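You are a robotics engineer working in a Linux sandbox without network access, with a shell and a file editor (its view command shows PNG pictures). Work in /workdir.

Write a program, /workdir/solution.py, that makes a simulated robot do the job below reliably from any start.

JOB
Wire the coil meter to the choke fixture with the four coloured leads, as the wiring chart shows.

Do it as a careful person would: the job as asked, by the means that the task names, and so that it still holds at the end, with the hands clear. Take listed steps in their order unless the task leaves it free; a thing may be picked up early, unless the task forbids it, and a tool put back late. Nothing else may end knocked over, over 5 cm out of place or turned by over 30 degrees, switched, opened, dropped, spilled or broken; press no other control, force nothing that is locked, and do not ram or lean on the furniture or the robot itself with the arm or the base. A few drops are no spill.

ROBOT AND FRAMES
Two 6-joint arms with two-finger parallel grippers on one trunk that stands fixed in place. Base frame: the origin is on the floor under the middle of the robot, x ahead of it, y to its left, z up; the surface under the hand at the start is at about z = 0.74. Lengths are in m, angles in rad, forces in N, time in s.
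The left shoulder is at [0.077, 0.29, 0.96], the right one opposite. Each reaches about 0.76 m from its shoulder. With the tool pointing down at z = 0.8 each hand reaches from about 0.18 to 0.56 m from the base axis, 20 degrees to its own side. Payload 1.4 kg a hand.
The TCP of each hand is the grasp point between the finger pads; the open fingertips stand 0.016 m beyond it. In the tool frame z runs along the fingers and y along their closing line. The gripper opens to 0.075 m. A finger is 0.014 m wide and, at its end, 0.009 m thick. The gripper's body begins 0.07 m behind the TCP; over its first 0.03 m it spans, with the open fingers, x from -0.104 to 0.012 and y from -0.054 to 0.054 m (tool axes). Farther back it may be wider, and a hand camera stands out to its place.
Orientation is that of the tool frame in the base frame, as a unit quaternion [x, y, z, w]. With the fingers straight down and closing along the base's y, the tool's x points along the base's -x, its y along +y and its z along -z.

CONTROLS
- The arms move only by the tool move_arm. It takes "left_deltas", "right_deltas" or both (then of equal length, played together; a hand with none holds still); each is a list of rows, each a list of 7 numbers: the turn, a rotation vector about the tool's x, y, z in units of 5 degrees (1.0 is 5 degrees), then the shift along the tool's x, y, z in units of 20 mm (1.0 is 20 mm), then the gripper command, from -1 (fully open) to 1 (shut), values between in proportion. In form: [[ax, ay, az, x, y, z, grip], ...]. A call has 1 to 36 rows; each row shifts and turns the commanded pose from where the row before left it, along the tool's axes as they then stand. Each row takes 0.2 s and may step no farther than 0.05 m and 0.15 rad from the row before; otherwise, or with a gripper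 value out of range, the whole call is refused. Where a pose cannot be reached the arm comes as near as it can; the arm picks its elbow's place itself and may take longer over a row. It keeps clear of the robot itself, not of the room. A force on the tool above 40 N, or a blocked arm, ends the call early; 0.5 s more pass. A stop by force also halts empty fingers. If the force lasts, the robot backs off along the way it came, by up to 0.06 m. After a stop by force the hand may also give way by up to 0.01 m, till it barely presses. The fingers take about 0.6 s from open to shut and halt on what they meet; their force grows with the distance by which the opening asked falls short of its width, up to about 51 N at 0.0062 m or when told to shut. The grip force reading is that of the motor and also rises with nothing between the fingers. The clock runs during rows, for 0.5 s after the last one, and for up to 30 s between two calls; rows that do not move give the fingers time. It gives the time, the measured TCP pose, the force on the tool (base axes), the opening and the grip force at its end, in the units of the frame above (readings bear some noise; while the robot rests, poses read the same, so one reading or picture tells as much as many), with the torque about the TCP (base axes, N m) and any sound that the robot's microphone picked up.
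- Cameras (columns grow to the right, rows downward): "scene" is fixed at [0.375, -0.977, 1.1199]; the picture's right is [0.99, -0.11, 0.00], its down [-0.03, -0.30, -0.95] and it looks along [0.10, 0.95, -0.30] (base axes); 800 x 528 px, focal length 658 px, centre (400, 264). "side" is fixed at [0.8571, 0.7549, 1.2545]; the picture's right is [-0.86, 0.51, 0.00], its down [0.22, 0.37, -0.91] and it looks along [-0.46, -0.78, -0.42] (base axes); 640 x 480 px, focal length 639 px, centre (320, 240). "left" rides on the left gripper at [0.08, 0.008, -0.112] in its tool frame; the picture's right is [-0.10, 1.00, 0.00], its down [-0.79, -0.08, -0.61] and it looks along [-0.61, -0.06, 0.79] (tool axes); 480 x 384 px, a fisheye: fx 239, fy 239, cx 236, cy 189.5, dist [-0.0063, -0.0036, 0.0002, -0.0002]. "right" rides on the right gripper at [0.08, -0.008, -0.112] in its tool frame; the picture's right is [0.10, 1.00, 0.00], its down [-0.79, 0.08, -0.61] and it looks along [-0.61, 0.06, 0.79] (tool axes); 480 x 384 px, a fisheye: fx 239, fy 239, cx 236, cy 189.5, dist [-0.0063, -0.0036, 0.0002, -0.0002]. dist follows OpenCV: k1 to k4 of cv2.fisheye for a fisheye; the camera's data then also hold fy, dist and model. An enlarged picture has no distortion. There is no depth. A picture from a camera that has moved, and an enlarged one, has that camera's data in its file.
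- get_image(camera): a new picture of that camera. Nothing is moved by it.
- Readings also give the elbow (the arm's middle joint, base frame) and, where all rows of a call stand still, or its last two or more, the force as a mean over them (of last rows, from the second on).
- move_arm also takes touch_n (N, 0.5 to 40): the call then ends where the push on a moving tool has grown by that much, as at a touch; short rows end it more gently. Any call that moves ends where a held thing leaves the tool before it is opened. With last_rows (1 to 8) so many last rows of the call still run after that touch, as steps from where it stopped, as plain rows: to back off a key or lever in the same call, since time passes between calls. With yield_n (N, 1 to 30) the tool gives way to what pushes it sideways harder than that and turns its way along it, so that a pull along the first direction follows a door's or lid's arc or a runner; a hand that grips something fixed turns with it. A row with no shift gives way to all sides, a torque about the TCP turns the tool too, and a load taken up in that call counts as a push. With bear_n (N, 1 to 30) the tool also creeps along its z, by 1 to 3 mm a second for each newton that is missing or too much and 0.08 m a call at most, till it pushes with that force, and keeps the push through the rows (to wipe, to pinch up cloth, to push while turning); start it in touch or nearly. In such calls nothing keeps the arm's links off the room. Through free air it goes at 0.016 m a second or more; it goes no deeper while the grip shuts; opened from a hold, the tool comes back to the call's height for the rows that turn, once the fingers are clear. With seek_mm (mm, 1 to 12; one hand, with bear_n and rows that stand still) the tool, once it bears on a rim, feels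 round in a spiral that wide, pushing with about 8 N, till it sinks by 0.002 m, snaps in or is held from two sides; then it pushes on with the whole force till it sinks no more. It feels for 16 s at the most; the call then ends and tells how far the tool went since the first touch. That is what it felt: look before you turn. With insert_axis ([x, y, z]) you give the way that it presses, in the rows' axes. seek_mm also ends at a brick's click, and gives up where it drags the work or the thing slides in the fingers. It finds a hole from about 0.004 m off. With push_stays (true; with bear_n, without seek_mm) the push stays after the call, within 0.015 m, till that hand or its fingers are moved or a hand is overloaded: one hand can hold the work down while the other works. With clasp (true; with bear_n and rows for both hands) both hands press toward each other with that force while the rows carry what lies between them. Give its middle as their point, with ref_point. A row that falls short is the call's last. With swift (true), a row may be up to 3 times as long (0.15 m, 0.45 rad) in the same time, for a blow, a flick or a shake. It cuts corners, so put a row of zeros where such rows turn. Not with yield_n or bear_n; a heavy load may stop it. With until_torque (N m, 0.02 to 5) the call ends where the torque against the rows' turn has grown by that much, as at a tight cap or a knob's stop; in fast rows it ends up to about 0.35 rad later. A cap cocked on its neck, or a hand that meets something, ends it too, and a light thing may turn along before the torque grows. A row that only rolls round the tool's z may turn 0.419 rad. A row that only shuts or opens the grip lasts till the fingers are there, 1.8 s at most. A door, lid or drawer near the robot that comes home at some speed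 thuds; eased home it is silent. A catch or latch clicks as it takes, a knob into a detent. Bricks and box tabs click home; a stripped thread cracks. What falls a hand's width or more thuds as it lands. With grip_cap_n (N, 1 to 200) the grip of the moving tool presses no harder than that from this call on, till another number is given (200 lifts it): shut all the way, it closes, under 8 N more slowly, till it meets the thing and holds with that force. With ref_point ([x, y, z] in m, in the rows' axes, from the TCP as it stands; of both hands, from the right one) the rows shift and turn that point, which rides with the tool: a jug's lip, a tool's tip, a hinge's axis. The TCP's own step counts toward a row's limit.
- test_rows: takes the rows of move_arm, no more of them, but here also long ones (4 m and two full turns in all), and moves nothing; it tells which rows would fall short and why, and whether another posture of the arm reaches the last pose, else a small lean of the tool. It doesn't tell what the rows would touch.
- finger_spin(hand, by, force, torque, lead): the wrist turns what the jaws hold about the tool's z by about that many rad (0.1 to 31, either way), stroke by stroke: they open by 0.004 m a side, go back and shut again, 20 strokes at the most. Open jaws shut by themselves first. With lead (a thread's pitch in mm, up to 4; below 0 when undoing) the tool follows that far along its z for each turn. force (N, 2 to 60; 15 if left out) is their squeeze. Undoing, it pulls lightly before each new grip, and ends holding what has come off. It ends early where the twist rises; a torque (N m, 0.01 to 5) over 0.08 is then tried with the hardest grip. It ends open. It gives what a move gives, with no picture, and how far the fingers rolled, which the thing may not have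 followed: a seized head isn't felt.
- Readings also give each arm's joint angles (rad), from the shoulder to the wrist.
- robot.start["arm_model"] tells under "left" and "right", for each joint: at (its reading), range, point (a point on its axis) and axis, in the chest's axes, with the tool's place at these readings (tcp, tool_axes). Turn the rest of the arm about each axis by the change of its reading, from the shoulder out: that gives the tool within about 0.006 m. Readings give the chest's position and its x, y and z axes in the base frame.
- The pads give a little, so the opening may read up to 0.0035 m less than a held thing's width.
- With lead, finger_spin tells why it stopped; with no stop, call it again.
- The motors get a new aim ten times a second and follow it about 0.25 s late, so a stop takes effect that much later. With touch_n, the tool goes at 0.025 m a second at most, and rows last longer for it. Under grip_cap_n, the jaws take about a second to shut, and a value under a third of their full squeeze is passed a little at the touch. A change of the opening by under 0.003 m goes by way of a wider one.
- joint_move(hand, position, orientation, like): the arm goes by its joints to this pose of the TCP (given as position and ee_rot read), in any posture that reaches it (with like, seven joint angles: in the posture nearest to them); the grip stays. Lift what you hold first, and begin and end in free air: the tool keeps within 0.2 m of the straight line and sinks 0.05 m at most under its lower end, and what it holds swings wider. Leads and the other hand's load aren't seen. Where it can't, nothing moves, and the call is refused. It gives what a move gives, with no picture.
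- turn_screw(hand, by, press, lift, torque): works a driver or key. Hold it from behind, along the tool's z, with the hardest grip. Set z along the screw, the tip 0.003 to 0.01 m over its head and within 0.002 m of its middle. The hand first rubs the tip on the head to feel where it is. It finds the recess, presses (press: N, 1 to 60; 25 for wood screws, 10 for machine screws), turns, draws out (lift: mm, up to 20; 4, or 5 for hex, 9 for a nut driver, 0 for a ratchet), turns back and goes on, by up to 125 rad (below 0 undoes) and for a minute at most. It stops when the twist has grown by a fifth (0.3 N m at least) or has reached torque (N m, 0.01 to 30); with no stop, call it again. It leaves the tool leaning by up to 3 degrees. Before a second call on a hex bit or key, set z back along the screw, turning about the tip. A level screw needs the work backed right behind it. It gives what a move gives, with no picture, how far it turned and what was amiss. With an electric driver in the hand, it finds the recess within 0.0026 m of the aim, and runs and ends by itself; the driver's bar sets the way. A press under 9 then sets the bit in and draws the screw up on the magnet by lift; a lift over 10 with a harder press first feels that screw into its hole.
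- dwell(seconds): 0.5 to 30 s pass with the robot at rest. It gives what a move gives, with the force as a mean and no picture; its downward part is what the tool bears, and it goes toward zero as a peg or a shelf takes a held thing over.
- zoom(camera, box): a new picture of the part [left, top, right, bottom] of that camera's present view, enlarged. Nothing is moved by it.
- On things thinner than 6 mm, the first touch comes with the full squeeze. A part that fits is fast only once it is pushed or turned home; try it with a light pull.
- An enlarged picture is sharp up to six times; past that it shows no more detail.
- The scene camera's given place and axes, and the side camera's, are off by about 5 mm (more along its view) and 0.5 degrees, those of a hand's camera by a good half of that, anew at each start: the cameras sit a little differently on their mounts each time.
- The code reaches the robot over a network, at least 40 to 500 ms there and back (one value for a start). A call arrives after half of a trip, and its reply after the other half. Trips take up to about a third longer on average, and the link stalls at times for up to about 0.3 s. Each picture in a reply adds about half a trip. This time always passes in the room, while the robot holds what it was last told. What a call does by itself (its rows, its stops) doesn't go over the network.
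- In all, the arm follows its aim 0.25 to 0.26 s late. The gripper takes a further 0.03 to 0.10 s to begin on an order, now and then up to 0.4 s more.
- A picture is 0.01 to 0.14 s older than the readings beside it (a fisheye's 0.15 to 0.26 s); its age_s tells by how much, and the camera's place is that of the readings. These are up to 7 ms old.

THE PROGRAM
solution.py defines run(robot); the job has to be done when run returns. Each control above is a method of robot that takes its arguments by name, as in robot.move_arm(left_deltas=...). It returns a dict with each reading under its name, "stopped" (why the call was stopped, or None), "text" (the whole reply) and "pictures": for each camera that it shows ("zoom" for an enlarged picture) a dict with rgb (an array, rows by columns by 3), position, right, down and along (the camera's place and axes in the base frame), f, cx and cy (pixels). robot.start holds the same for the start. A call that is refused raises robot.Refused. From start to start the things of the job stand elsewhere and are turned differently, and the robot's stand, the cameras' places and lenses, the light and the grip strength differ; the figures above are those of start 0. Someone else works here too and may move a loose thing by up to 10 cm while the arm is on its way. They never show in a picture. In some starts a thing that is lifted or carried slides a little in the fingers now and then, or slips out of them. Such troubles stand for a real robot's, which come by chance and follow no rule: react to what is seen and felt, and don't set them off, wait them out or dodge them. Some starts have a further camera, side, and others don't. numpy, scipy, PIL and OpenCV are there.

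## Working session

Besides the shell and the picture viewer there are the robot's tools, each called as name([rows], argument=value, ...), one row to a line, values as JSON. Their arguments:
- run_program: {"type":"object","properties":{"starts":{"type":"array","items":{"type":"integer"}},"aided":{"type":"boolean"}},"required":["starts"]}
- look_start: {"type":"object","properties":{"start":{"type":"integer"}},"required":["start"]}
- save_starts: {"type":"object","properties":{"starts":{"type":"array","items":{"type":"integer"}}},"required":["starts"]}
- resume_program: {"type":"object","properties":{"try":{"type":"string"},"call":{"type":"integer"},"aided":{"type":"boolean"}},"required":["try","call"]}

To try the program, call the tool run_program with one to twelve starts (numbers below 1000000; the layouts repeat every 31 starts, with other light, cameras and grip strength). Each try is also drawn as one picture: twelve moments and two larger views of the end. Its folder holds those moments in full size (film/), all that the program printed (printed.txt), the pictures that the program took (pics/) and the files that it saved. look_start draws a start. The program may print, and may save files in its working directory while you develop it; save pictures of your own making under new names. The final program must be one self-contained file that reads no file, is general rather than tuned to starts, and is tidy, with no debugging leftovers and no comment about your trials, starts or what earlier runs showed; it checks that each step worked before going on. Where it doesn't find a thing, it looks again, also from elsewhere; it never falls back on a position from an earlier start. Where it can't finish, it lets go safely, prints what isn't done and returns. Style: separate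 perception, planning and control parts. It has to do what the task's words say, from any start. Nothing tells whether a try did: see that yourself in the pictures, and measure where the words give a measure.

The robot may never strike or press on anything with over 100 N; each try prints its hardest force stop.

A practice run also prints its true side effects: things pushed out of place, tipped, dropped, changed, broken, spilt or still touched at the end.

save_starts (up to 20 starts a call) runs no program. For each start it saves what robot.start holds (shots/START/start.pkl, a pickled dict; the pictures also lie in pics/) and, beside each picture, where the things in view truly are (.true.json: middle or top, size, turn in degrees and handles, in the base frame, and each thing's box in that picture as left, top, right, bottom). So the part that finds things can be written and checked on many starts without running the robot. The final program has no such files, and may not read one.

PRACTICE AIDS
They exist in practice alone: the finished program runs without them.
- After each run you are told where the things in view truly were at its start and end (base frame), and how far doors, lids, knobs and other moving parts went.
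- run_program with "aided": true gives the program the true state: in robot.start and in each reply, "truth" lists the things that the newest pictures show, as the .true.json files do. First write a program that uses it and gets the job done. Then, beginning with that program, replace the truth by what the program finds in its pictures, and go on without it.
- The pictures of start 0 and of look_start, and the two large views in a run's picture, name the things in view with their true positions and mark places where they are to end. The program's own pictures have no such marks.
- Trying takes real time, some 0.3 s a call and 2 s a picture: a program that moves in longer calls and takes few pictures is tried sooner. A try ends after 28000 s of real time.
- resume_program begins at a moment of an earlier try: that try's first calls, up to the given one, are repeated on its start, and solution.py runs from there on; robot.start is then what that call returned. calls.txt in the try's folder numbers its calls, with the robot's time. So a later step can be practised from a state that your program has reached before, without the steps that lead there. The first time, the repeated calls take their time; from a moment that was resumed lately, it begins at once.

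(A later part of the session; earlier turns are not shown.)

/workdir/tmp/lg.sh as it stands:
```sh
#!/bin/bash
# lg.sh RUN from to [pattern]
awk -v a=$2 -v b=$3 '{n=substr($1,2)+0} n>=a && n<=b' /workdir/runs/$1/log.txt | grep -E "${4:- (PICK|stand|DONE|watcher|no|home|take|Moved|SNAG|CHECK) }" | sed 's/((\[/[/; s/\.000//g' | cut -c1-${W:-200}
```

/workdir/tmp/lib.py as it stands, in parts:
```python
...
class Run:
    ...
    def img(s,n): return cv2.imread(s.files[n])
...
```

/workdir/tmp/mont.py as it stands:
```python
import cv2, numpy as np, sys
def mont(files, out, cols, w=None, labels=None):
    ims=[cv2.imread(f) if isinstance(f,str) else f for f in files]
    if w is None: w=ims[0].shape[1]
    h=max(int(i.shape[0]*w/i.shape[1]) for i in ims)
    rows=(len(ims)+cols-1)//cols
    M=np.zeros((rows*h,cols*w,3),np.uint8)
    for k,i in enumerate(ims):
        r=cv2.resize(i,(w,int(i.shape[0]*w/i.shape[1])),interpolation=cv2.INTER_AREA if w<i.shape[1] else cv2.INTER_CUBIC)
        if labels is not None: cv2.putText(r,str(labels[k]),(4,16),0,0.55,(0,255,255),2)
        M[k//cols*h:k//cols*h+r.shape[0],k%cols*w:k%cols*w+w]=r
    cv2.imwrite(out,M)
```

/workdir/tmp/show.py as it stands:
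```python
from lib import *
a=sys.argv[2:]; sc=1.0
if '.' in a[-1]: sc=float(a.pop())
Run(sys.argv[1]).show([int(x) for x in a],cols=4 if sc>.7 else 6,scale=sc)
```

View /workdir/tmp/a.png

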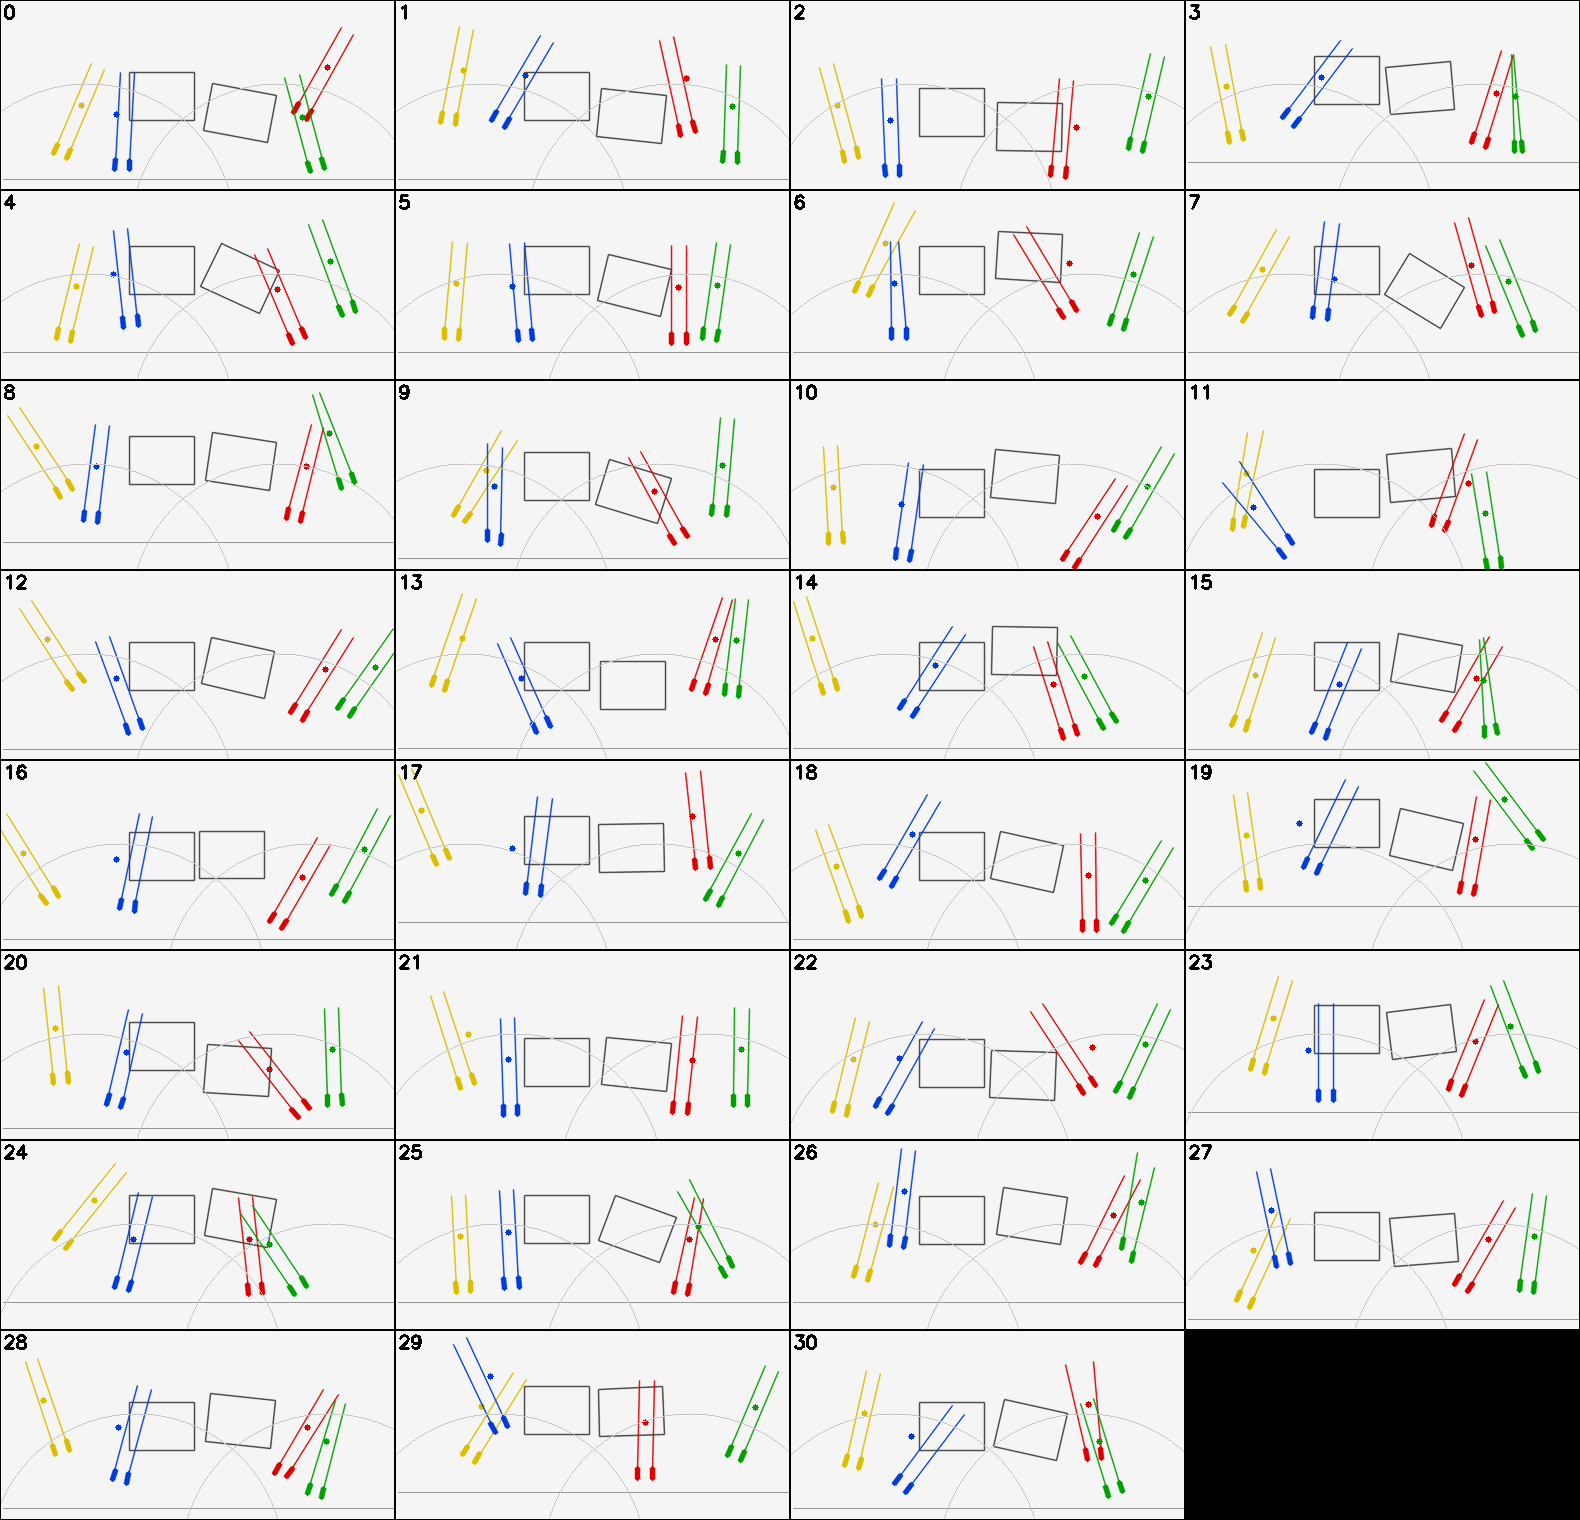

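```bash
cd /workdir; P=" (PICK|take|play|stand|home|DONE|sight) "; W=135; export W; tmp/lg.sh 017_start2 279 287 "$P"; echo; tmp/lg.sh 017_start2 315 319 "$P"; echo;  tmp/lg.sh 017_start6 541 556 " (play|stand|home|DONE) ";  tmp/lg.sh 017_start6 574 592 " (play|stand|home|DONE) "; echo; tmp/lg.sh 017_start6 226 246 " (PICK|take|play) "; cd tmp; python show.py 017_start6 230 234 244 549 553 585 589 592 0.8
```

```text
#279 464s sight blue 1 72 [-0.2 -1.4 0.3 -0.4 1.5 0.0] [0.199 0.017 0.107 0.080 -1.247 0]
#279 464s take False 0.805 2.8 41.5 0.823 [0.267 0.317 0.745] [0.404 0.129 0.800] -100.0 1) ([0.265 0.311 0.747] 72.0 90))
#280 466s play left 4 [0.267 0.316 0.770] strain 0.587 F (0.100 0.800 0.100) w 0.030 
#281 466s sight blue 0.843 59 [0.6 -0.4 0.5 -0.0 2.2 0.0] [-0.4 -0.0 -0.3 0.1 -1.8 0.0]
#281 466s take False 0.209 0.088 15.5 0.148 [0.267 0.317 0.745] [0.404 0.129 0.800] -100.0 1) ([0.265 0.311 0.747] 72.0 90))
#282 468s play left 5 [0.266 0.317 0.755] strain 2.2 F (-0.300 -0.600 6.2) w 0.030 
#283 468s sight blue 0.814 57 [2.2 1.0 2.2 -0.3 3.2 0.0] [-1.6 -0.1 -1.2 0.2 -2.6 -0.0]
#283 468s take True 0.544 0.105 0.645 0.278 [0.266 0.318 0.746] [0.404 0.129 0.800] -100.0 1) ([0.265 0.311 0.747] 72.0 90))
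#284 469s play left 1 [0.267 0.318 0.755] strain 2.6 F (-0.100 0.400 -0.100) w 0.023 (stops so far: 1, the hardest at 40 N stopped in r
#285 471s play left 1 [0.267 0.318 0.755] strain 1.589 F (-0.100 0.200 0.200) w 0.026 (stops so far: 1, the hardest at 40 N)
#286 472s play left 4 [0.266 0.318 0.785] strain 1.404 F (0.200 0.500 -0.400) w 0.026 (stops so far: 1, the hardest at 40 N)
#287 474s play left 7 [0.265 0.318 0.845] strain 2.4 F (0.700 0.100 -0.300) w 0.026 (stops so far: 1, the hardest at 40 N)

#315 509s sight blue 0.957 67 [-0.2 0.1 0.8 -0.2 2.7 0.0] [0.1 0.0 0.0 0.1 -2.2 -0.0]
#315 509s take False 0.387 1.214 16.4 0.114 [0.295 0.310 0.746] [0.403 0.129 0.800] -100.0 1) ([0.294 0.303 0.746] 74.0 90))
#316 511s play left 5 [0.296 0.309 0.755] strain 1.741 F (0.900 -0.500 3.6) w 0.030 (stops so far: 1, the hardest at 40 N)
#317 511s sight blue 0.886 62 [1.0 0.6 -0.2 0.6 2.0 0.0] [-0.7 -0.1 -0.5 0.1 -1.6 -0.0]
#317 511s take True 0.218 1.231 0.271 0.896 [0.296 0.310 0.746] [0.403 0.129 0.800] -100.0 1) ([0.294 0.303 0.746] 74.0 90))
#318 512s play left 1 [0.297 0.310 0.755] strain 2.5 F (0.700 0.500 -0.500) w 0.016 (stops so far: 2, the hardest at 40 N stopped in ro
#319 513s play left 1 [0.297 0.310 0.755] strain 1.534 F (0.200 0.100 1.100) w 0.026 (stops so far: 2, the hardest at 40 N)

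#542 736s stand red meter tip [3.4 -3.2 30.2] lean [0.2 -1.0 -57.3] held [-3.5 -0.1 0.0] [0.240 -1.006 0.117] [0.546 -0.082 0.786] -93.
#543 738s play right 4 [0.496 0.176 0.838] strain 0.968 F (0.500 0.200 0.800) w 0.011 (stops so far: 1)
#545 738s stand red meter tip [-0.6 0.0 12.8] lean [-2.4 -0.1 -57.2] held [-3.5 -0.2 0.3] [0.3 1.7 0.1] [0.546 -0.082 0.786] -93.0 0) (
#546 741s play right 3 [0.495 0.175 0.827] strain 1.010 F (0.500 -0.300 -0.500) w 0.011 (stops so far: 1)
#548 741s stand red meter tip [-0.0 -0.7 2.4] lean [0.6 -0.2 -57.3] held [-3.3 -0.3 0.3] [0.294 0.918 0.139] [0.546 -0.082 0.786] -93.0
#549 747s play right 23 [0.495 0.175 0.816] strain 1.263 F (-1.500 -1.200 2.5) w 0.011 (stops so far: 1)
#551 747s stand red meter tip [-0.3 -0.0 -8.2] lean [1.7 -0.7 -57.3] held [-3.2 -0.3 0.0] [0.518 0.016 0.134] [0.546 -0.082 0.786] -93.
#552 748s play right 1 [0.494 0.176 0.816] strain 1.661 F (-1 0.300 0.600) w 0.026 (stops so far: 1)
#552 748s home red meter 4.0 [4.1 1.4 -3.2] [0.546 -0.082 0.786] -93.0 0) ([0.502 0.188 0.806] -73.0 2))
#553 750s play right 7 [0.497 0.177 0.818] strain 2.8 F (0.200 1.100 -0.700) w 0.026 (stops so far: 1)
#555 752s play right 5 [0.468 0.165 0.829] strain 5.4 F (3.8 4.7 -0.700) w 0.026 (stops so far: 1)
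#555 752s DONE red meter 6.6 [0.546 -0.082 0.786] -93.0 0) ([0.504 0.188 0.806] -74.0 4))
#556 758s play right 26 [0.225 -0.496 0.991] strain 4.1 F (0.500 -0.600 0.600) w 0.026 (stops so far: 1)
#574 784s home red meter 4.0 [54.5 20.7 -34.0] [0.546 -0.082 0.786] -93.0 0) ([0.504 0.187 0.806] -74.0 2))
#575 788s play left 13 [0.478 0.203 0.812] strain 32.6 F (-5.6 0.400 3.2) w 0.026 (stops so far: 1)
#576 788s home red meter 7.6 [26.4 18.3 -4.0] [0.546 -0.082 0.786] -94.0 0) ([0.507 0.186 0.806] -77.0 10))
#577 790s play left 4 [0.478 0.202 0.812] strain 32.4 F (-4.1 1.400 4.4) w 0.026 (stops so far: 1)
#578 790s home red meter 7.5 [27.0 17.9 -3.7] [0.546 -0.082 0.786] -94.0 0) ([0.507 0.186 0.806] -77.0 10))
#579 792s play left 4 [0.478 0.202 0.813] strain 32.0 F (-5.9 1.100 3.8) w 0.026 (stops so far: 1)
#580 792s home red meter 7.6 [26.5 17.9 -3.0] [0.546 -0.082 0.786] -94.0 0) ([0.507 0.186 0.806] -77.0 10))
#581 793s play left 4 [0.479 0.202 0.813] strain 31.5 F (-7.6 2.3 4.0) w 0.026 (stops so far: 1)
#582 793s home red meter 8.0 [26.6 18.0 -2.9] [0.546 -0.082 0.786] -94.0 0) ([0.507 0.186 0.806] -77.0 10))
#583 795s play left 4 [0.478 0.202 0.814] strain 32.4 F (-3.5 0.800 3.2) w 0.026 (stops so far: 1)
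#584 795s home red meter 7.3 [26.9 17.8 -3.9] [0.546 -0.082 0.786] -94.0 0) ([0.507 0.186 0.806] -77.0 10))
#585 797s play left 4 [0.478 0.202 0.813] strain 32.2 F (-4.3 0.400 3.4) w 0.026 (stops so far: 1)
#586 797s home red meter 7.8 [27.0 17.9 -3.5] [0.546 -0.082 0.786] -94.0 0) ([0.507 0.186 0.806] -77.0 10))
#587 799s play left 4 [0.480 0.202 0.814] strain 30.5 F (0.200 -0.200 3.7) w 0.026 (stops so far: 1)
#588 799s home red meter 7.5 [25.5 18.0 -3.1] [0.546 -0.082 0.786] -94.0 0) ([0.507 0.186 0.806] -78.0 11))
#589 800s play left 4 [0.480 0.203 0.814] strain 32.0 F (-0.100 -0.300 3.4) w 0.026 (stops so far: 1)
#591 802s play left 6 [0.425 0.224 0.818] strain 28.3 F (0.800 -0.400 0.200) w 0.026 (stops so far: 1)
#591 802s DONE red meter 7.5 [0.546 -0.082 0.786] -94.0 0) ([0.507 0.186 0.806] -78.0 11))
#592 805s play left 8 [0.373 0.154 0.908] strain 27.7 F (1.100 -0.200 0) w 0.026 (stops so far: 1)

#226 348s PICK blue meter left [0.438 0.242 0.743] (0 False) True ([0.436 0.250 0.746] -135.0) [0.428 0.251 0.746] -92.0 90) ([0.426 0.
#227 352s play left 8 [0.414 0.260 0.789] strain 29.9 F (-0.200 0.200 0.100) w 0.030 (stops so far: 1)
#228 352s take False 23.1 15.4 36.2 4.1 [0.436 0.244 0.743] [0.428 0.251 0.746] -92.0 90) ([0.426 0.236 0.746] -81.0 90))
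#229 354s play left 5 [0.412 0.263 0.767] strain 30.7 F (-0.700 -0.200 -0.100) w 0.030 (stops so far: 1)
#230 354s take False 25.1 17.8 14.0 4.6 [0.436 0.244 0.743] [0.428 0.251 0.746] -92.0 90) ([0.426 0.236 0.746] -81.0 90))
#231 355s play left 4 [0.412 0.264 0.767] strain 30.7 F (-0.200 0.400 0.100) w 0.030 (stops so far: 1)
#232 355s take False 24.8 17.8 14.1 4.1 [0.436 0.244 0.743] [0.428 0.251 0.746] -92.0 90) ([0.426 0.236 0.746] -81.0 90))
#233 357s play left 4 [0.411 0.264 0.765] strain 31.8 F (-1.600 -0.600 -0.100) w 0.030 (stops so far: 1)
#234 357s take False 28.0 18.5 12.9 4.4 [0.437 0.244 0.743] [0.428 0.251 0.746] -92.0 90) ([0.426 0.236 0.746] -81.0 90))
#235 358s play left 4 [0.413 0.264 0.767] strain 31.4 F (-0.600 0.200 0.700) w 0.030 (stops so far: 1)
#236 358s take False 23.9 18.3 13.9 4.0 [0.436 0.244 0.743] [0.428 0.251 0.746] -92.0 90) ([0.426 0.236 0.746] -81.0 90))
#237 360s play left 4 [0.413 0.264 0.765] strain 30.5 F (0.200 0.100 0.200) w 0.030 (stops so far: 1)
#238 360s take False 24.9 18.6 12.6 4.0 [0.436 0.244 0.743] [0.428 0.251 0.746] -92.0 90) ([0.426 0.236 0.746] -81.0 90))
#239 361s play left 4 [0.412 0.265 0.765] strain 31.8 F (-1.500 0.300 0.100) w 0.030 (stops so far: 1)
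#240 361s take False 24.7 19.0 12.1 4.1 [0.435 0.244 0.743] [0.428 0.251 0.746] -92.0 90) ([0.426 0.236 0.746] -81.0 90))
#241 363s play left 4 [0.412 0.265 0.765] strain 31.4 F (-0.700 -0.800 0.200) w 0.030 (stops so far: 1)
#242 364s play left 5 [0.389 0.281 0.790] strain 28.0 F (0.500 0.700 -1) w 0.030 (stops so far: 1)
#243 366s play left 6 [0.414 0.261 0.835] strain 25.2 F (-1.600 0.400 -0.700) w 0.030 (stops so far: 1)
#246 366s PICK blue meter left [0.434 0.229 0.745] (0.209 False) True ([0.436 0.220 0.746] -135.0) [0.428 0.251 0.746] -92.0 90) ([0.42
```

View /workdir/tmp/a.png

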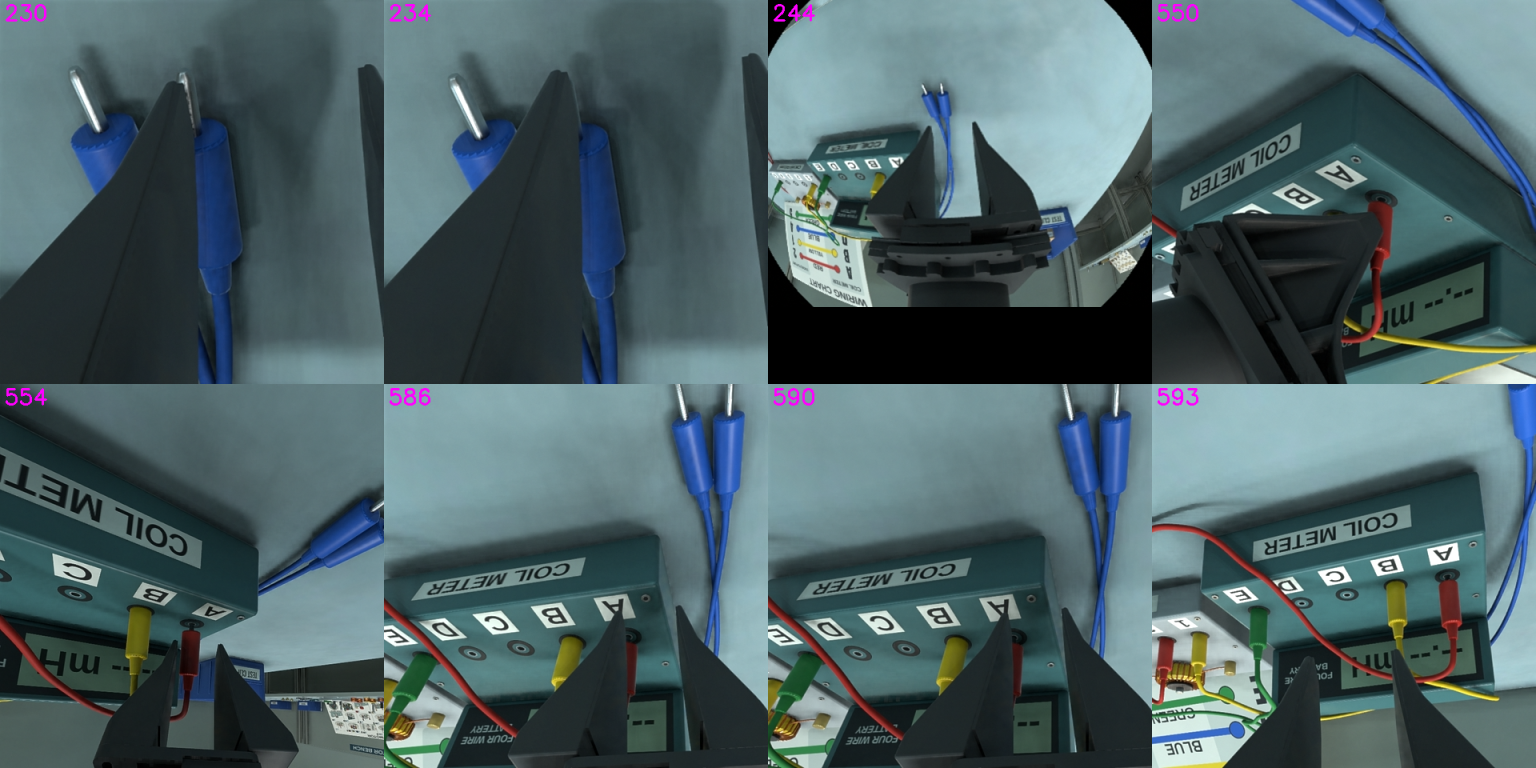

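```bash
cd /workdir; P=" (PICK|stand|home|DONE|no|watcher) "; W=112; export W; f(){ echo "== $1"; tmp/lg.sh 017_start$1 $2 $3 "$P" | sed 's/\] \[[^]]*\] \[0\.[0-9]* -*0\.[0-9]* 0\..*/]/'; }; f 2 30 68; f 27 255 306; f 3 455 561;  f 14 90 150; f 9 135 176; f 6 395 429; f 6 490 524
```

```text
== 2
#38 66s watcher [0.305 0.147 1]
#41 70s stand green fixture tip [-2.2 0.8 36.4] lean [-8.3 1.1 -56.7] held [-0.351 -0.447 0.965] [-0.5 8.4 0.0] 
#44 73s stand green fixture tip [-0.0 -1.1 12.7] lean [0.1 0.0 -57.3] held [-1.4 -0.6 1.1] [-0.6 8.2 0.1] [0.360
#47 76s stand green fixture tip [0.5 -0.2 3.1] lean [0.4 0.1 -57.3] held [-0.777 -0.774 0.885] [-0.8 8.2 0.1] [0
#50 82s no sighting fixture 52
#68 118s PICK green fixture right [0.354 -0.389 0.744] (-0.559 False) False None [0.341 -0.387 0.747] -97.0 88) 
== 27
#269 518s watcher [0.368 -0.384 1]
#272 523s stand blue fixture tip [-4.7 6.1 36.9] lean [-7.1 0.2 -56.9] held [-1.7 -0.3 -2.9] [-0.4 8.0 0.4] [0.4
#275 527s stand blue fixture tip [0.9 -1.6 12.8] lean [0.3 0.4 -57.3] held [-1.8 -0.4 -3.1] [-0.5 7.7 0.4] [0.44
#278 531s stand blue fixture tip [-1.4 -0.8 1.0] lean [-0.2 0.5 -57.3] held [-2.1 -0.4 -3.1] [-0.6 7.7 0.4] [0.4
#281 535s stand blue fixture tip [-0.415 -0.554 0.508] lean [-0.4 0.0 -57.3] held [-2.1 -0.4 -3.1] [-0.6 7.8 0.4
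#284 542s no sighting fixture 45
#306 590s PICK blue fixture left [0.410 0.397 0.745] (0 False) True ([0.370 0.363 0.746] 180.0) [0.408 0.391 0.7
== 3
#468 768s watcher [0.402 -0.425 1]
#471 772s stand blue fixture tip [-13.8 6.2 34.6] lean [-15.5 -0.3 -55.2] held [-0.1 0.2 -1.9] [0.6 15.7 -0.6] [
#491 813s PICK blue fixture left [0.373 0.361 0.746] (-0.559 False) False None [0.366 0.359 0.747] -98.0 90) ([0
#509 843s watcher [0.401 -0.425 1]
#512 847s stand blue fixture tip [-0.5 1.8 33.0] lean [-0.3 -0.7 -57.3] held [-1.8 0.2 -0.2] [0.433 -0.432 0.013
#515 850s stand blue fixture tip [-0.6 -0.0 11.3] lean [-0.5 -0.1 -57.3] held [-2.2 0.5 0.1] [0.592 -0.083 0.015
#518 853s stand blue fixture tip [1.2 0.2 2.8] lean [0.3 0.0 -57.3] held [-2.2 0.6 0.2] [0.644 -0.056 0.015] [0.
#521 856s stand blue fixture tip [-1.5 -0.4 1.5] lean [-0.1 0.1 -57.3] held [-2.2 0.6 0.1] [0.675 -0.259 0.014] 
#524 858s stand blue fixture tip [-0.4 -1.3 3.0] lean [-0.1 0.1 -57.3] held [-2.2 0.6 0.3] [0.675 -0.104 0.015] 
#527 861s stand blue fixture tip [0.3 -1.8 3.4] lean [0.1 -0.1 -57.3] held [-2.2 0.6 0.3] [0.751 -0.073 0.015] [
#530 864s stand blue fixture tip [-1.8 0.5 -1.3] lean [-0.2 0.2 -57.3] held [-2.2 0.6 0.3] [0.798 -0.169 0.014] 
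#533 867s stand blue fixture tip [-1.1 1.4 1.1] lean [-0.3 0.0 -57.3] held [-2.2 0.6 0.2] [0.832 0.011 0.015] [0
#536 869s stand blue fixture tip [1.7 -0.5 5.1] lean [0.2 -0.0 -57.3] held [-2.2 0.6 0.2] [0.845 0.079 0.015] [0
#539 872s stand blue fixture tip [1.6 -0.1 4.9] lean [0.2 -0.2 -57.3] held [-2.2 0.6 0.2] [0.879 0.095 0.015] [0
#542 874s stand blue fixture tip [-0.7 1.4 1.4] lean [-0.0 0.2 -57.3] held [-2.2 0.6 0.2] [0.840 -0.065 0.014] [
#545 877s stand blue fixture tip [-0.5 0.9 2.6] lean [-0.3 0.1 -57.3] held [-2.2 0.6 0.3] [0.823 0.018 0.015] [0
#548 883s stand blue fixture tip [-0.2 0.1 -9.0] lean [0.2 0.0 -57.3] held [-2.4 0.4 0.4] [0.852 -0.151 0.016] [
#549 886s home blue fixture 4.0 [4.3 -0.1 -1.3] [0.482 -0.147 0.792] -171.0 1) ([0.478 0.075 0.800] -135.0 0))
#551 888s home blue fixture 5.2 [-3.3 -4.6 -5.5] [0.482 -0.147 0.792] -171.0 1) ([0.478 0.075 0.800] -135.0 0))
#553 891s home blue fixture 5.2 [-2.7 -1.9 -0.4] [0.482 -0.147 0.792] -171.0 1) ([0.478 0.075 0.800] -135.0 0))
#555 893s home blue fixture 5.2 [0.465 0.684 0.919] [0.482 -0.147 0.792] -171.0 1) ([0.478 0.075 0.800] -135.0 0
#561 908s DONE blue fixture -1.072 [0.482 -0.147 0.786] -169.0 1) ([0.478 0.075 0.800] -135.0 0))
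== 14
#98 183s watcher [0.422 -0.311 1]
#101 187s stand yellow fixture tip [4.2 3.9 34.9] lean [-0.8 0.1 -57.3] held [-2.7 0.6 0.4] [0.469 0.286 -0.105]
#104 191s stand yellow fixture tip [-1.4 0.6 11.9] lean [-0.3 -0.2 -57.3] held [-2.9 0.6 0.8] [0.854 0.295 -0.11
#107 194s stand yellow fixture tip [-1.4 -0.7 3.1] lean [-0.0 -0.1 -57.3] held [-3.2 0.6 0.6] [1.131 0.313 -0.12
#110 198s stand yellow fixture tip [-1.111 -0.931 1.088] lean [-0.2 -0.1 -57.3] held [-3.1 0.6 0.5] [1.281 0.485
#113 201s stand yellow fixture tip [0.9 -1.1 3.0] lean [0.2 -0.1 -57.3] held [-3.1 0.6 0.5] [1.5 0.5 -0.1] [0.50
#116 204s stand yellow fixture tip [-1.7 1.9 -0.1] lean [-0.3 0.4 -57.3] held [-3.3 0.6 0.7] [1.5 0.5 -0.1] [0.5
#119 208s stand yellow fixture tip [-0.7 1.4 2.1] lean [-0.3 0.0 -57.3] held [-3.1 0.7 0.7] [1.6 0.3 -0.1] [0.50
#122 211s stand yellow fixture tip [2.8 -0.2 6.2] lean [0.3 -0.3 -57.3] held [-3.0 0.7 0.7] [1.7 0.5 -0.1] [0.50
#125 215s stand yellow fixture tip [2.6 -1.6 6.2] lean [0.7 -0.3 -57.3] held [-3.1 0.6 0.7] [2.0 0.5 -0.1] [0.50
#128 218s stand yellow fixture tip [-1.6 0.6 1.1] lean [-0.2 0.2 -57.3] held [-3.3 0.6 0.6] [1.9 0.3 -0.1] [0.50
#131 221s stand yellow fixture tip [-2.5 0.5 0.9] lean [-0.6 0.3 -57.3] held [-3.1 0.5 0.2] [1.8 0.4 -0.1] [0.50
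#134 225s stand yellow fixture tip [0.8 -2.7 3.5] lean [0.2 -0.3 -57.3] held [-3.1 0.6 0.6] [1.8 0.4 -0.1] [0.50
#137 228s stand yellow fixture tip [-0.5 0.2 1.9] lean [-0.3 0.0 -57.3] held [-3.2 0.6 0.6] [1.9 0.6 -0.1] [0.50
#140 234s stand yellow fixture tip [-0.1 -0.1 -8.3] lean [-0.5 -0.1 -57.3] held [-3.2 0.4 0.2] [1.8 1.2 -0.1] [0
#141 238s home yellow fixture 4.0 [10.0 -0.3 0.3] [0.502 -0.034 0.792] -174.0 1) ([0.453 0.151 0.801] -105.0 1))
#143 242s home yellow fixture 5.9 [-1.7 -2.3 -3.8] [0.503 -0.034 0.792] -173.0 3) ([0.453 0.151 0.801] -105.0 1)
#145 244s home yellow fixture 5.8 [-0.090 -0.702 0.054] [0.503 -0.034 0.792] -173.0 3) ([0.453 0.151 0.801] -105
#150 258s DONE yellow fixture -0.534 [0.503 -0.034 0.786] -173.0 2) ([0.453 0.151 0.801] -106.0 1))
== 9
#147 239s watcher [0.463 -0.007 1]
#150 244s stand green fixture tip [3.5 -0.1 35.8] lean [-4.5 0.9 -57.1] held [-1.7 -0.2 2.2] [-0.6 4.6 0.3] [0.3
#153 247s stand green fixture tip [2.8 1.2 13.3] lean [-0.1 0.3 -57.3] held [-2.2 -0.2 2.3] [-1.0 4.6 0.3] [0.39
#156 250s stand green fixture tip [0.9 0.4 3.4] lean [-0.0 0.2 -57.3] held [-2.3 -0.2 2.5] [-1.2 4.8 0.3] [0.390
#159 256s stand green fixture tip [0.574 1.278 -0.621] lean [-6.7 1.3 -56.9] held [-1.4 -0.1 1.2] [-1.1 13.9 0.2
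#162 259s stand green fixture tip [0.9 0.8 2.2] lean [-6.5 1.1 -56.9] held [-1.197 0.003 1.105] [-1.1 13.8 0.2] 
#176 285s PICK green fixture right [0.358 -0.409 0.744] (-0.559 False) False None [0.370 -0.398 0.747] -94.0 90)
== 6
#397 526s stand red fixture tip [-9.5 -5.1 35.4] lean [-7.6 -0.6 -56.8] held [-1.3 -0.2 1.9] [0.0 7.7 0.2] [0.54
#400 528s stand red fixture tip [1.7 1.1 14.2] lean [-0.1 0.0 -57.3] held [-1.7 -0.3 1.8] [0.1 7.9 0.1] [0.548 -
#403 530s stand red fixture tip [-0.2 1.5 1.2] lean [-0.0 0.1 -57.3] held [-2.0 -0.4 1.5] [0.1 7.9 0.1] [0.546 -
#406 534s stand red fixture tip [-1.0 -1.7 -0.3] lean [-0.4 -0.4 -57.3] held [-1.9 -0.4 1.7] [0.1 7.9 0.1] [0.54
#409 535s stand red fixture tip [-0.4 -0.3 1.7] lean [-0.2 0.0 -57.3] held [-1.9 -0.4 1.8] [0.1 7.9 0.1] [0.546 
#412 541s no sighting fixture 50
#429 569s PICK red fixture right [0.350 -0.180 0.745] (-0.559 False) False None [0.349 -0.180 0.746] -58.0 90) (
== 6
#493 663s watcher [0.382 0.441 1.014]
#496 667s stand red meter tip [-3.6 -4.2 30.8] lean [-4.5 -0.2 -57.1] held [-1.5 -0.1 1.0] [-0.3 4.3 0.2] [0.546
#499 669s stand red meter tip [-0.4 -0.6 15.1] lean [-2.3 0.1 -57.3] held [-2.3 -0.2 0.3] [-0.5 6.9 0.2] [0.546 
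#502 671s stand red meter tip [-0.6 -1.0 2.0] lean [0.8 -0.4 -57.3] held [-2.2 -0.3 0.3] [-0.6 6.0 0.2] [0.546 -
#505 678s no sighting meter 34
#524 710s PICK red meter right [0.336 -0.219 0.745] (-0.559 False) False None [0.546 -0.082 0.786] -93.0 0) ([0.
```

```bash
cd /workdir/tmp; cat > m.py <<'E'
from lib import *
T=[]
a=sys.argv[1:]; sc=.8
if '.' in a[-1]: sc=float(a.pop())
for x in a:
    if ':' in x: name,x=x.split(':'); R=Run(name if '_' in name else name.replace('s','_start'))
    n=min((k for k in R.files if k>=int(x)),default=max(R.files)); im=R.img(n); cv2.putText(im,f'{name} {n}',(5,25),0,.8,(255,0,255),2); T.append(cv2.resize(im,None,fx=sc,fy=sc,interpolation=cv2.INTER_AREA))
mont(T,'/workdir/tmp/a.png',4 if sc>.7 else 6 if sc<.6 else 5)
E
python m.py 017s2:47 49 50 017s27:281 283 284 017s6:409 411 412 502 504 505; W=150 ./lg.sh 017_start2 47 52 " (play|observe|no) ";  W=150 ./lg.sh 017_start27 281 285 " (play|observe|no) "; W=130 ./lg.sh 017_start14 107 140 " (play) "
```

```text
#47 76s observe right fixture False 242 [0.9 0.2 0.3 -2.8 -2.6 2.6] 1.324 [0.743 0.926 -1.034 -1.265 0.464 0.327] [0.366 -0.062 -0]
#48 82s play right 19 [0.352 -0.138 0.799] strain 1.412 F (-0.800 -0.500 0) w 0.011 
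#49 82s observe left fixture False 293 [-0.0 -1.0 -1.1 -3.3 -5.6 -2.1] 1.317 [-0.8 -0.4 0.9 -0.5 0.1 -5.8] [0.366 -0.062 0]
#50 82s no sighting fixture 52
#51 86s play right 4 [0.352 -0.137 0.828] strain 1.201 F (0.700 -0.200 -0.700) w 0.011 
#52 90s play left 17 [0.227 0.498 0.990] strain 1.404 F (-0.200 -1.400 -0.900) w 0.075 
#281 535s observe left fixture False 200 [-0.2 -0.1 -0.8 5.4 -4.6 1.0] 2.1 [-0.291 0.693 -0.391 0.050 0.635 -0.231] [0.446 -0.072 0.104]
#282 542s play left 21 [0.436 -0.104 0.799] strain 1.662 F (-3.8 2.4 2.1) w 0.011 
#283 542s observe right fixture False 173 [-0.2 1.1 0.5 5.9 -11.5 2.3] 2.6 [0.4 0.6 0.0 -1.9 -0.2 -1.5] [0.446 -0.072 0.105]
#284 542s no sighting fixture 45
#285 546s play left 4 [0.436 -0.105 0.827] strain 2.2 F (0.200 0.800 -0.300) w 0.011 
#108 198s play left 2 [0.497 -0.030 0.812] strain 2.1 F (-0.200 0.100 0.100) w 0.011 
#111 201s play left 2 [0.499 -0.030 0.814] strain 1.350 F (1.400 -0.900 -0.500) w 0.011 
#114 204s play left 2 [0.498 -0.026 0.811] strain 4.0 F (0.300 -0.300 -0.400) w 0.011 
#117 208s play left 2 [0.498 -0.027 0.813] strain 1.461 F (0.200 1 -1.200) w 0.011 
#120 211s play left 2 [0.500 -0.031 0.817] strain 4.0 F (-0.700 2.0 -0.600) w 0.011 
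#123 215s play left 3 [0.499 -0.032 0.817] strain 4.0 F (0.400 0.600 0.200) w 0.011 
#126 218s play left 2 [0.496 -0.028 0.812] strain 2.8 F (-0.700 0 0.300) w 0.011 
#129 221s play left 2 [0.496 -0.028 0.812] strain 3.1 F (-1.600 0.700 0.200) w 0.011 
#132 225s play left 2 [0.499 -0.031 0.814] strain 2.1 F (-1.100 1.400 0.900) w 0.011 
#135 228s play left 2 [0.499 -0.027 0.813] strain 1.479 F (-1.500 0.200 0.400) w 0.011 
#138 234s play left 21 [0.499 -0.029 0.802] strain 1.568 F (-0.200 0.400 -0.400) w 0.011 
```

View /workdir/tmp/a.png

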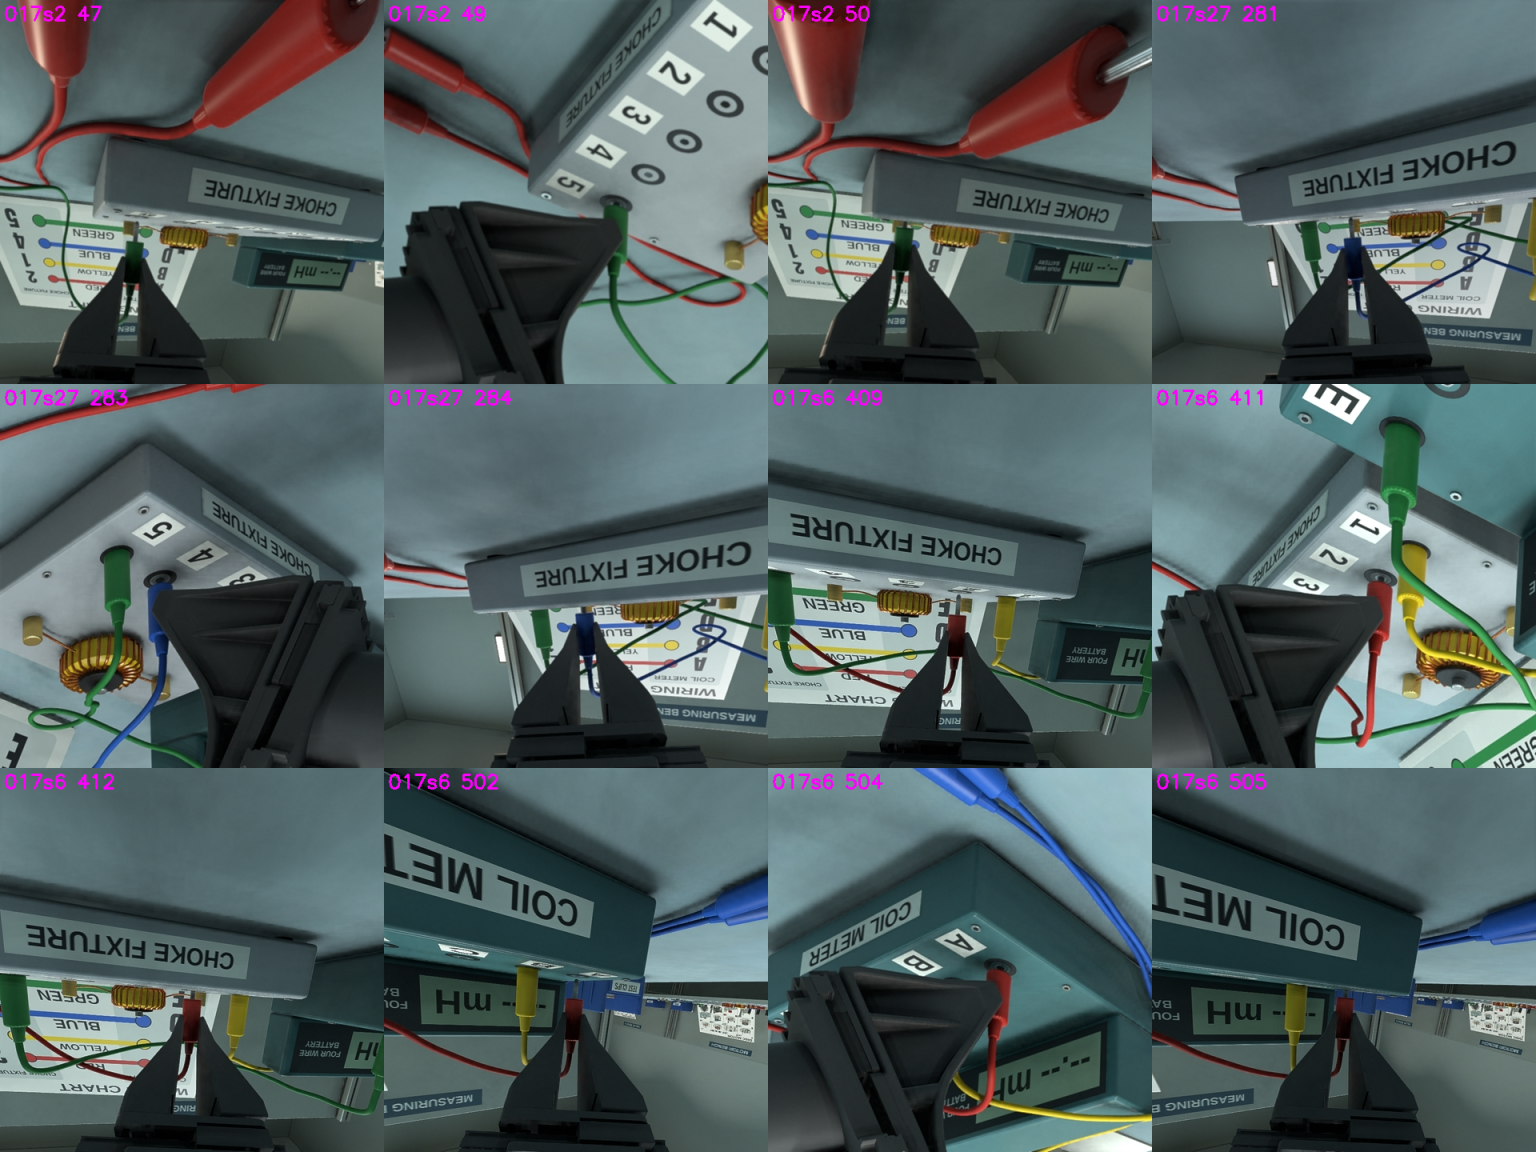

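```bash
cd /workdir/tmp; for s in 0 6 3 14 18 9; do grep noticed ../runs/017_start$s/log.txt | head -4 | cut -d' ' -f1 | uniq | tr '\n' ' '; echo; done; cat > t31.py <<'E'
from lib import *
T=[]
for s in (0,6,3,14,18,9):
    R=Run(f'017_start{s}')
    ns=sorted({int(l.split()[0][1:]) for l in R.log if 'noticed' in l})[:2]
    for n in ns:
        im=R.img(n); cv2.putText(im,f'{s} {n}',(5,25),0,.8,(255,0,255),2); T.append(im)
mont(T,'/workdir/tmp/a.png',4)
E
python t31.py
```

```text
#13 #20 
#13 #20 
#13 #20 
#13 #20 
#13 #20 
#13 #20 
```

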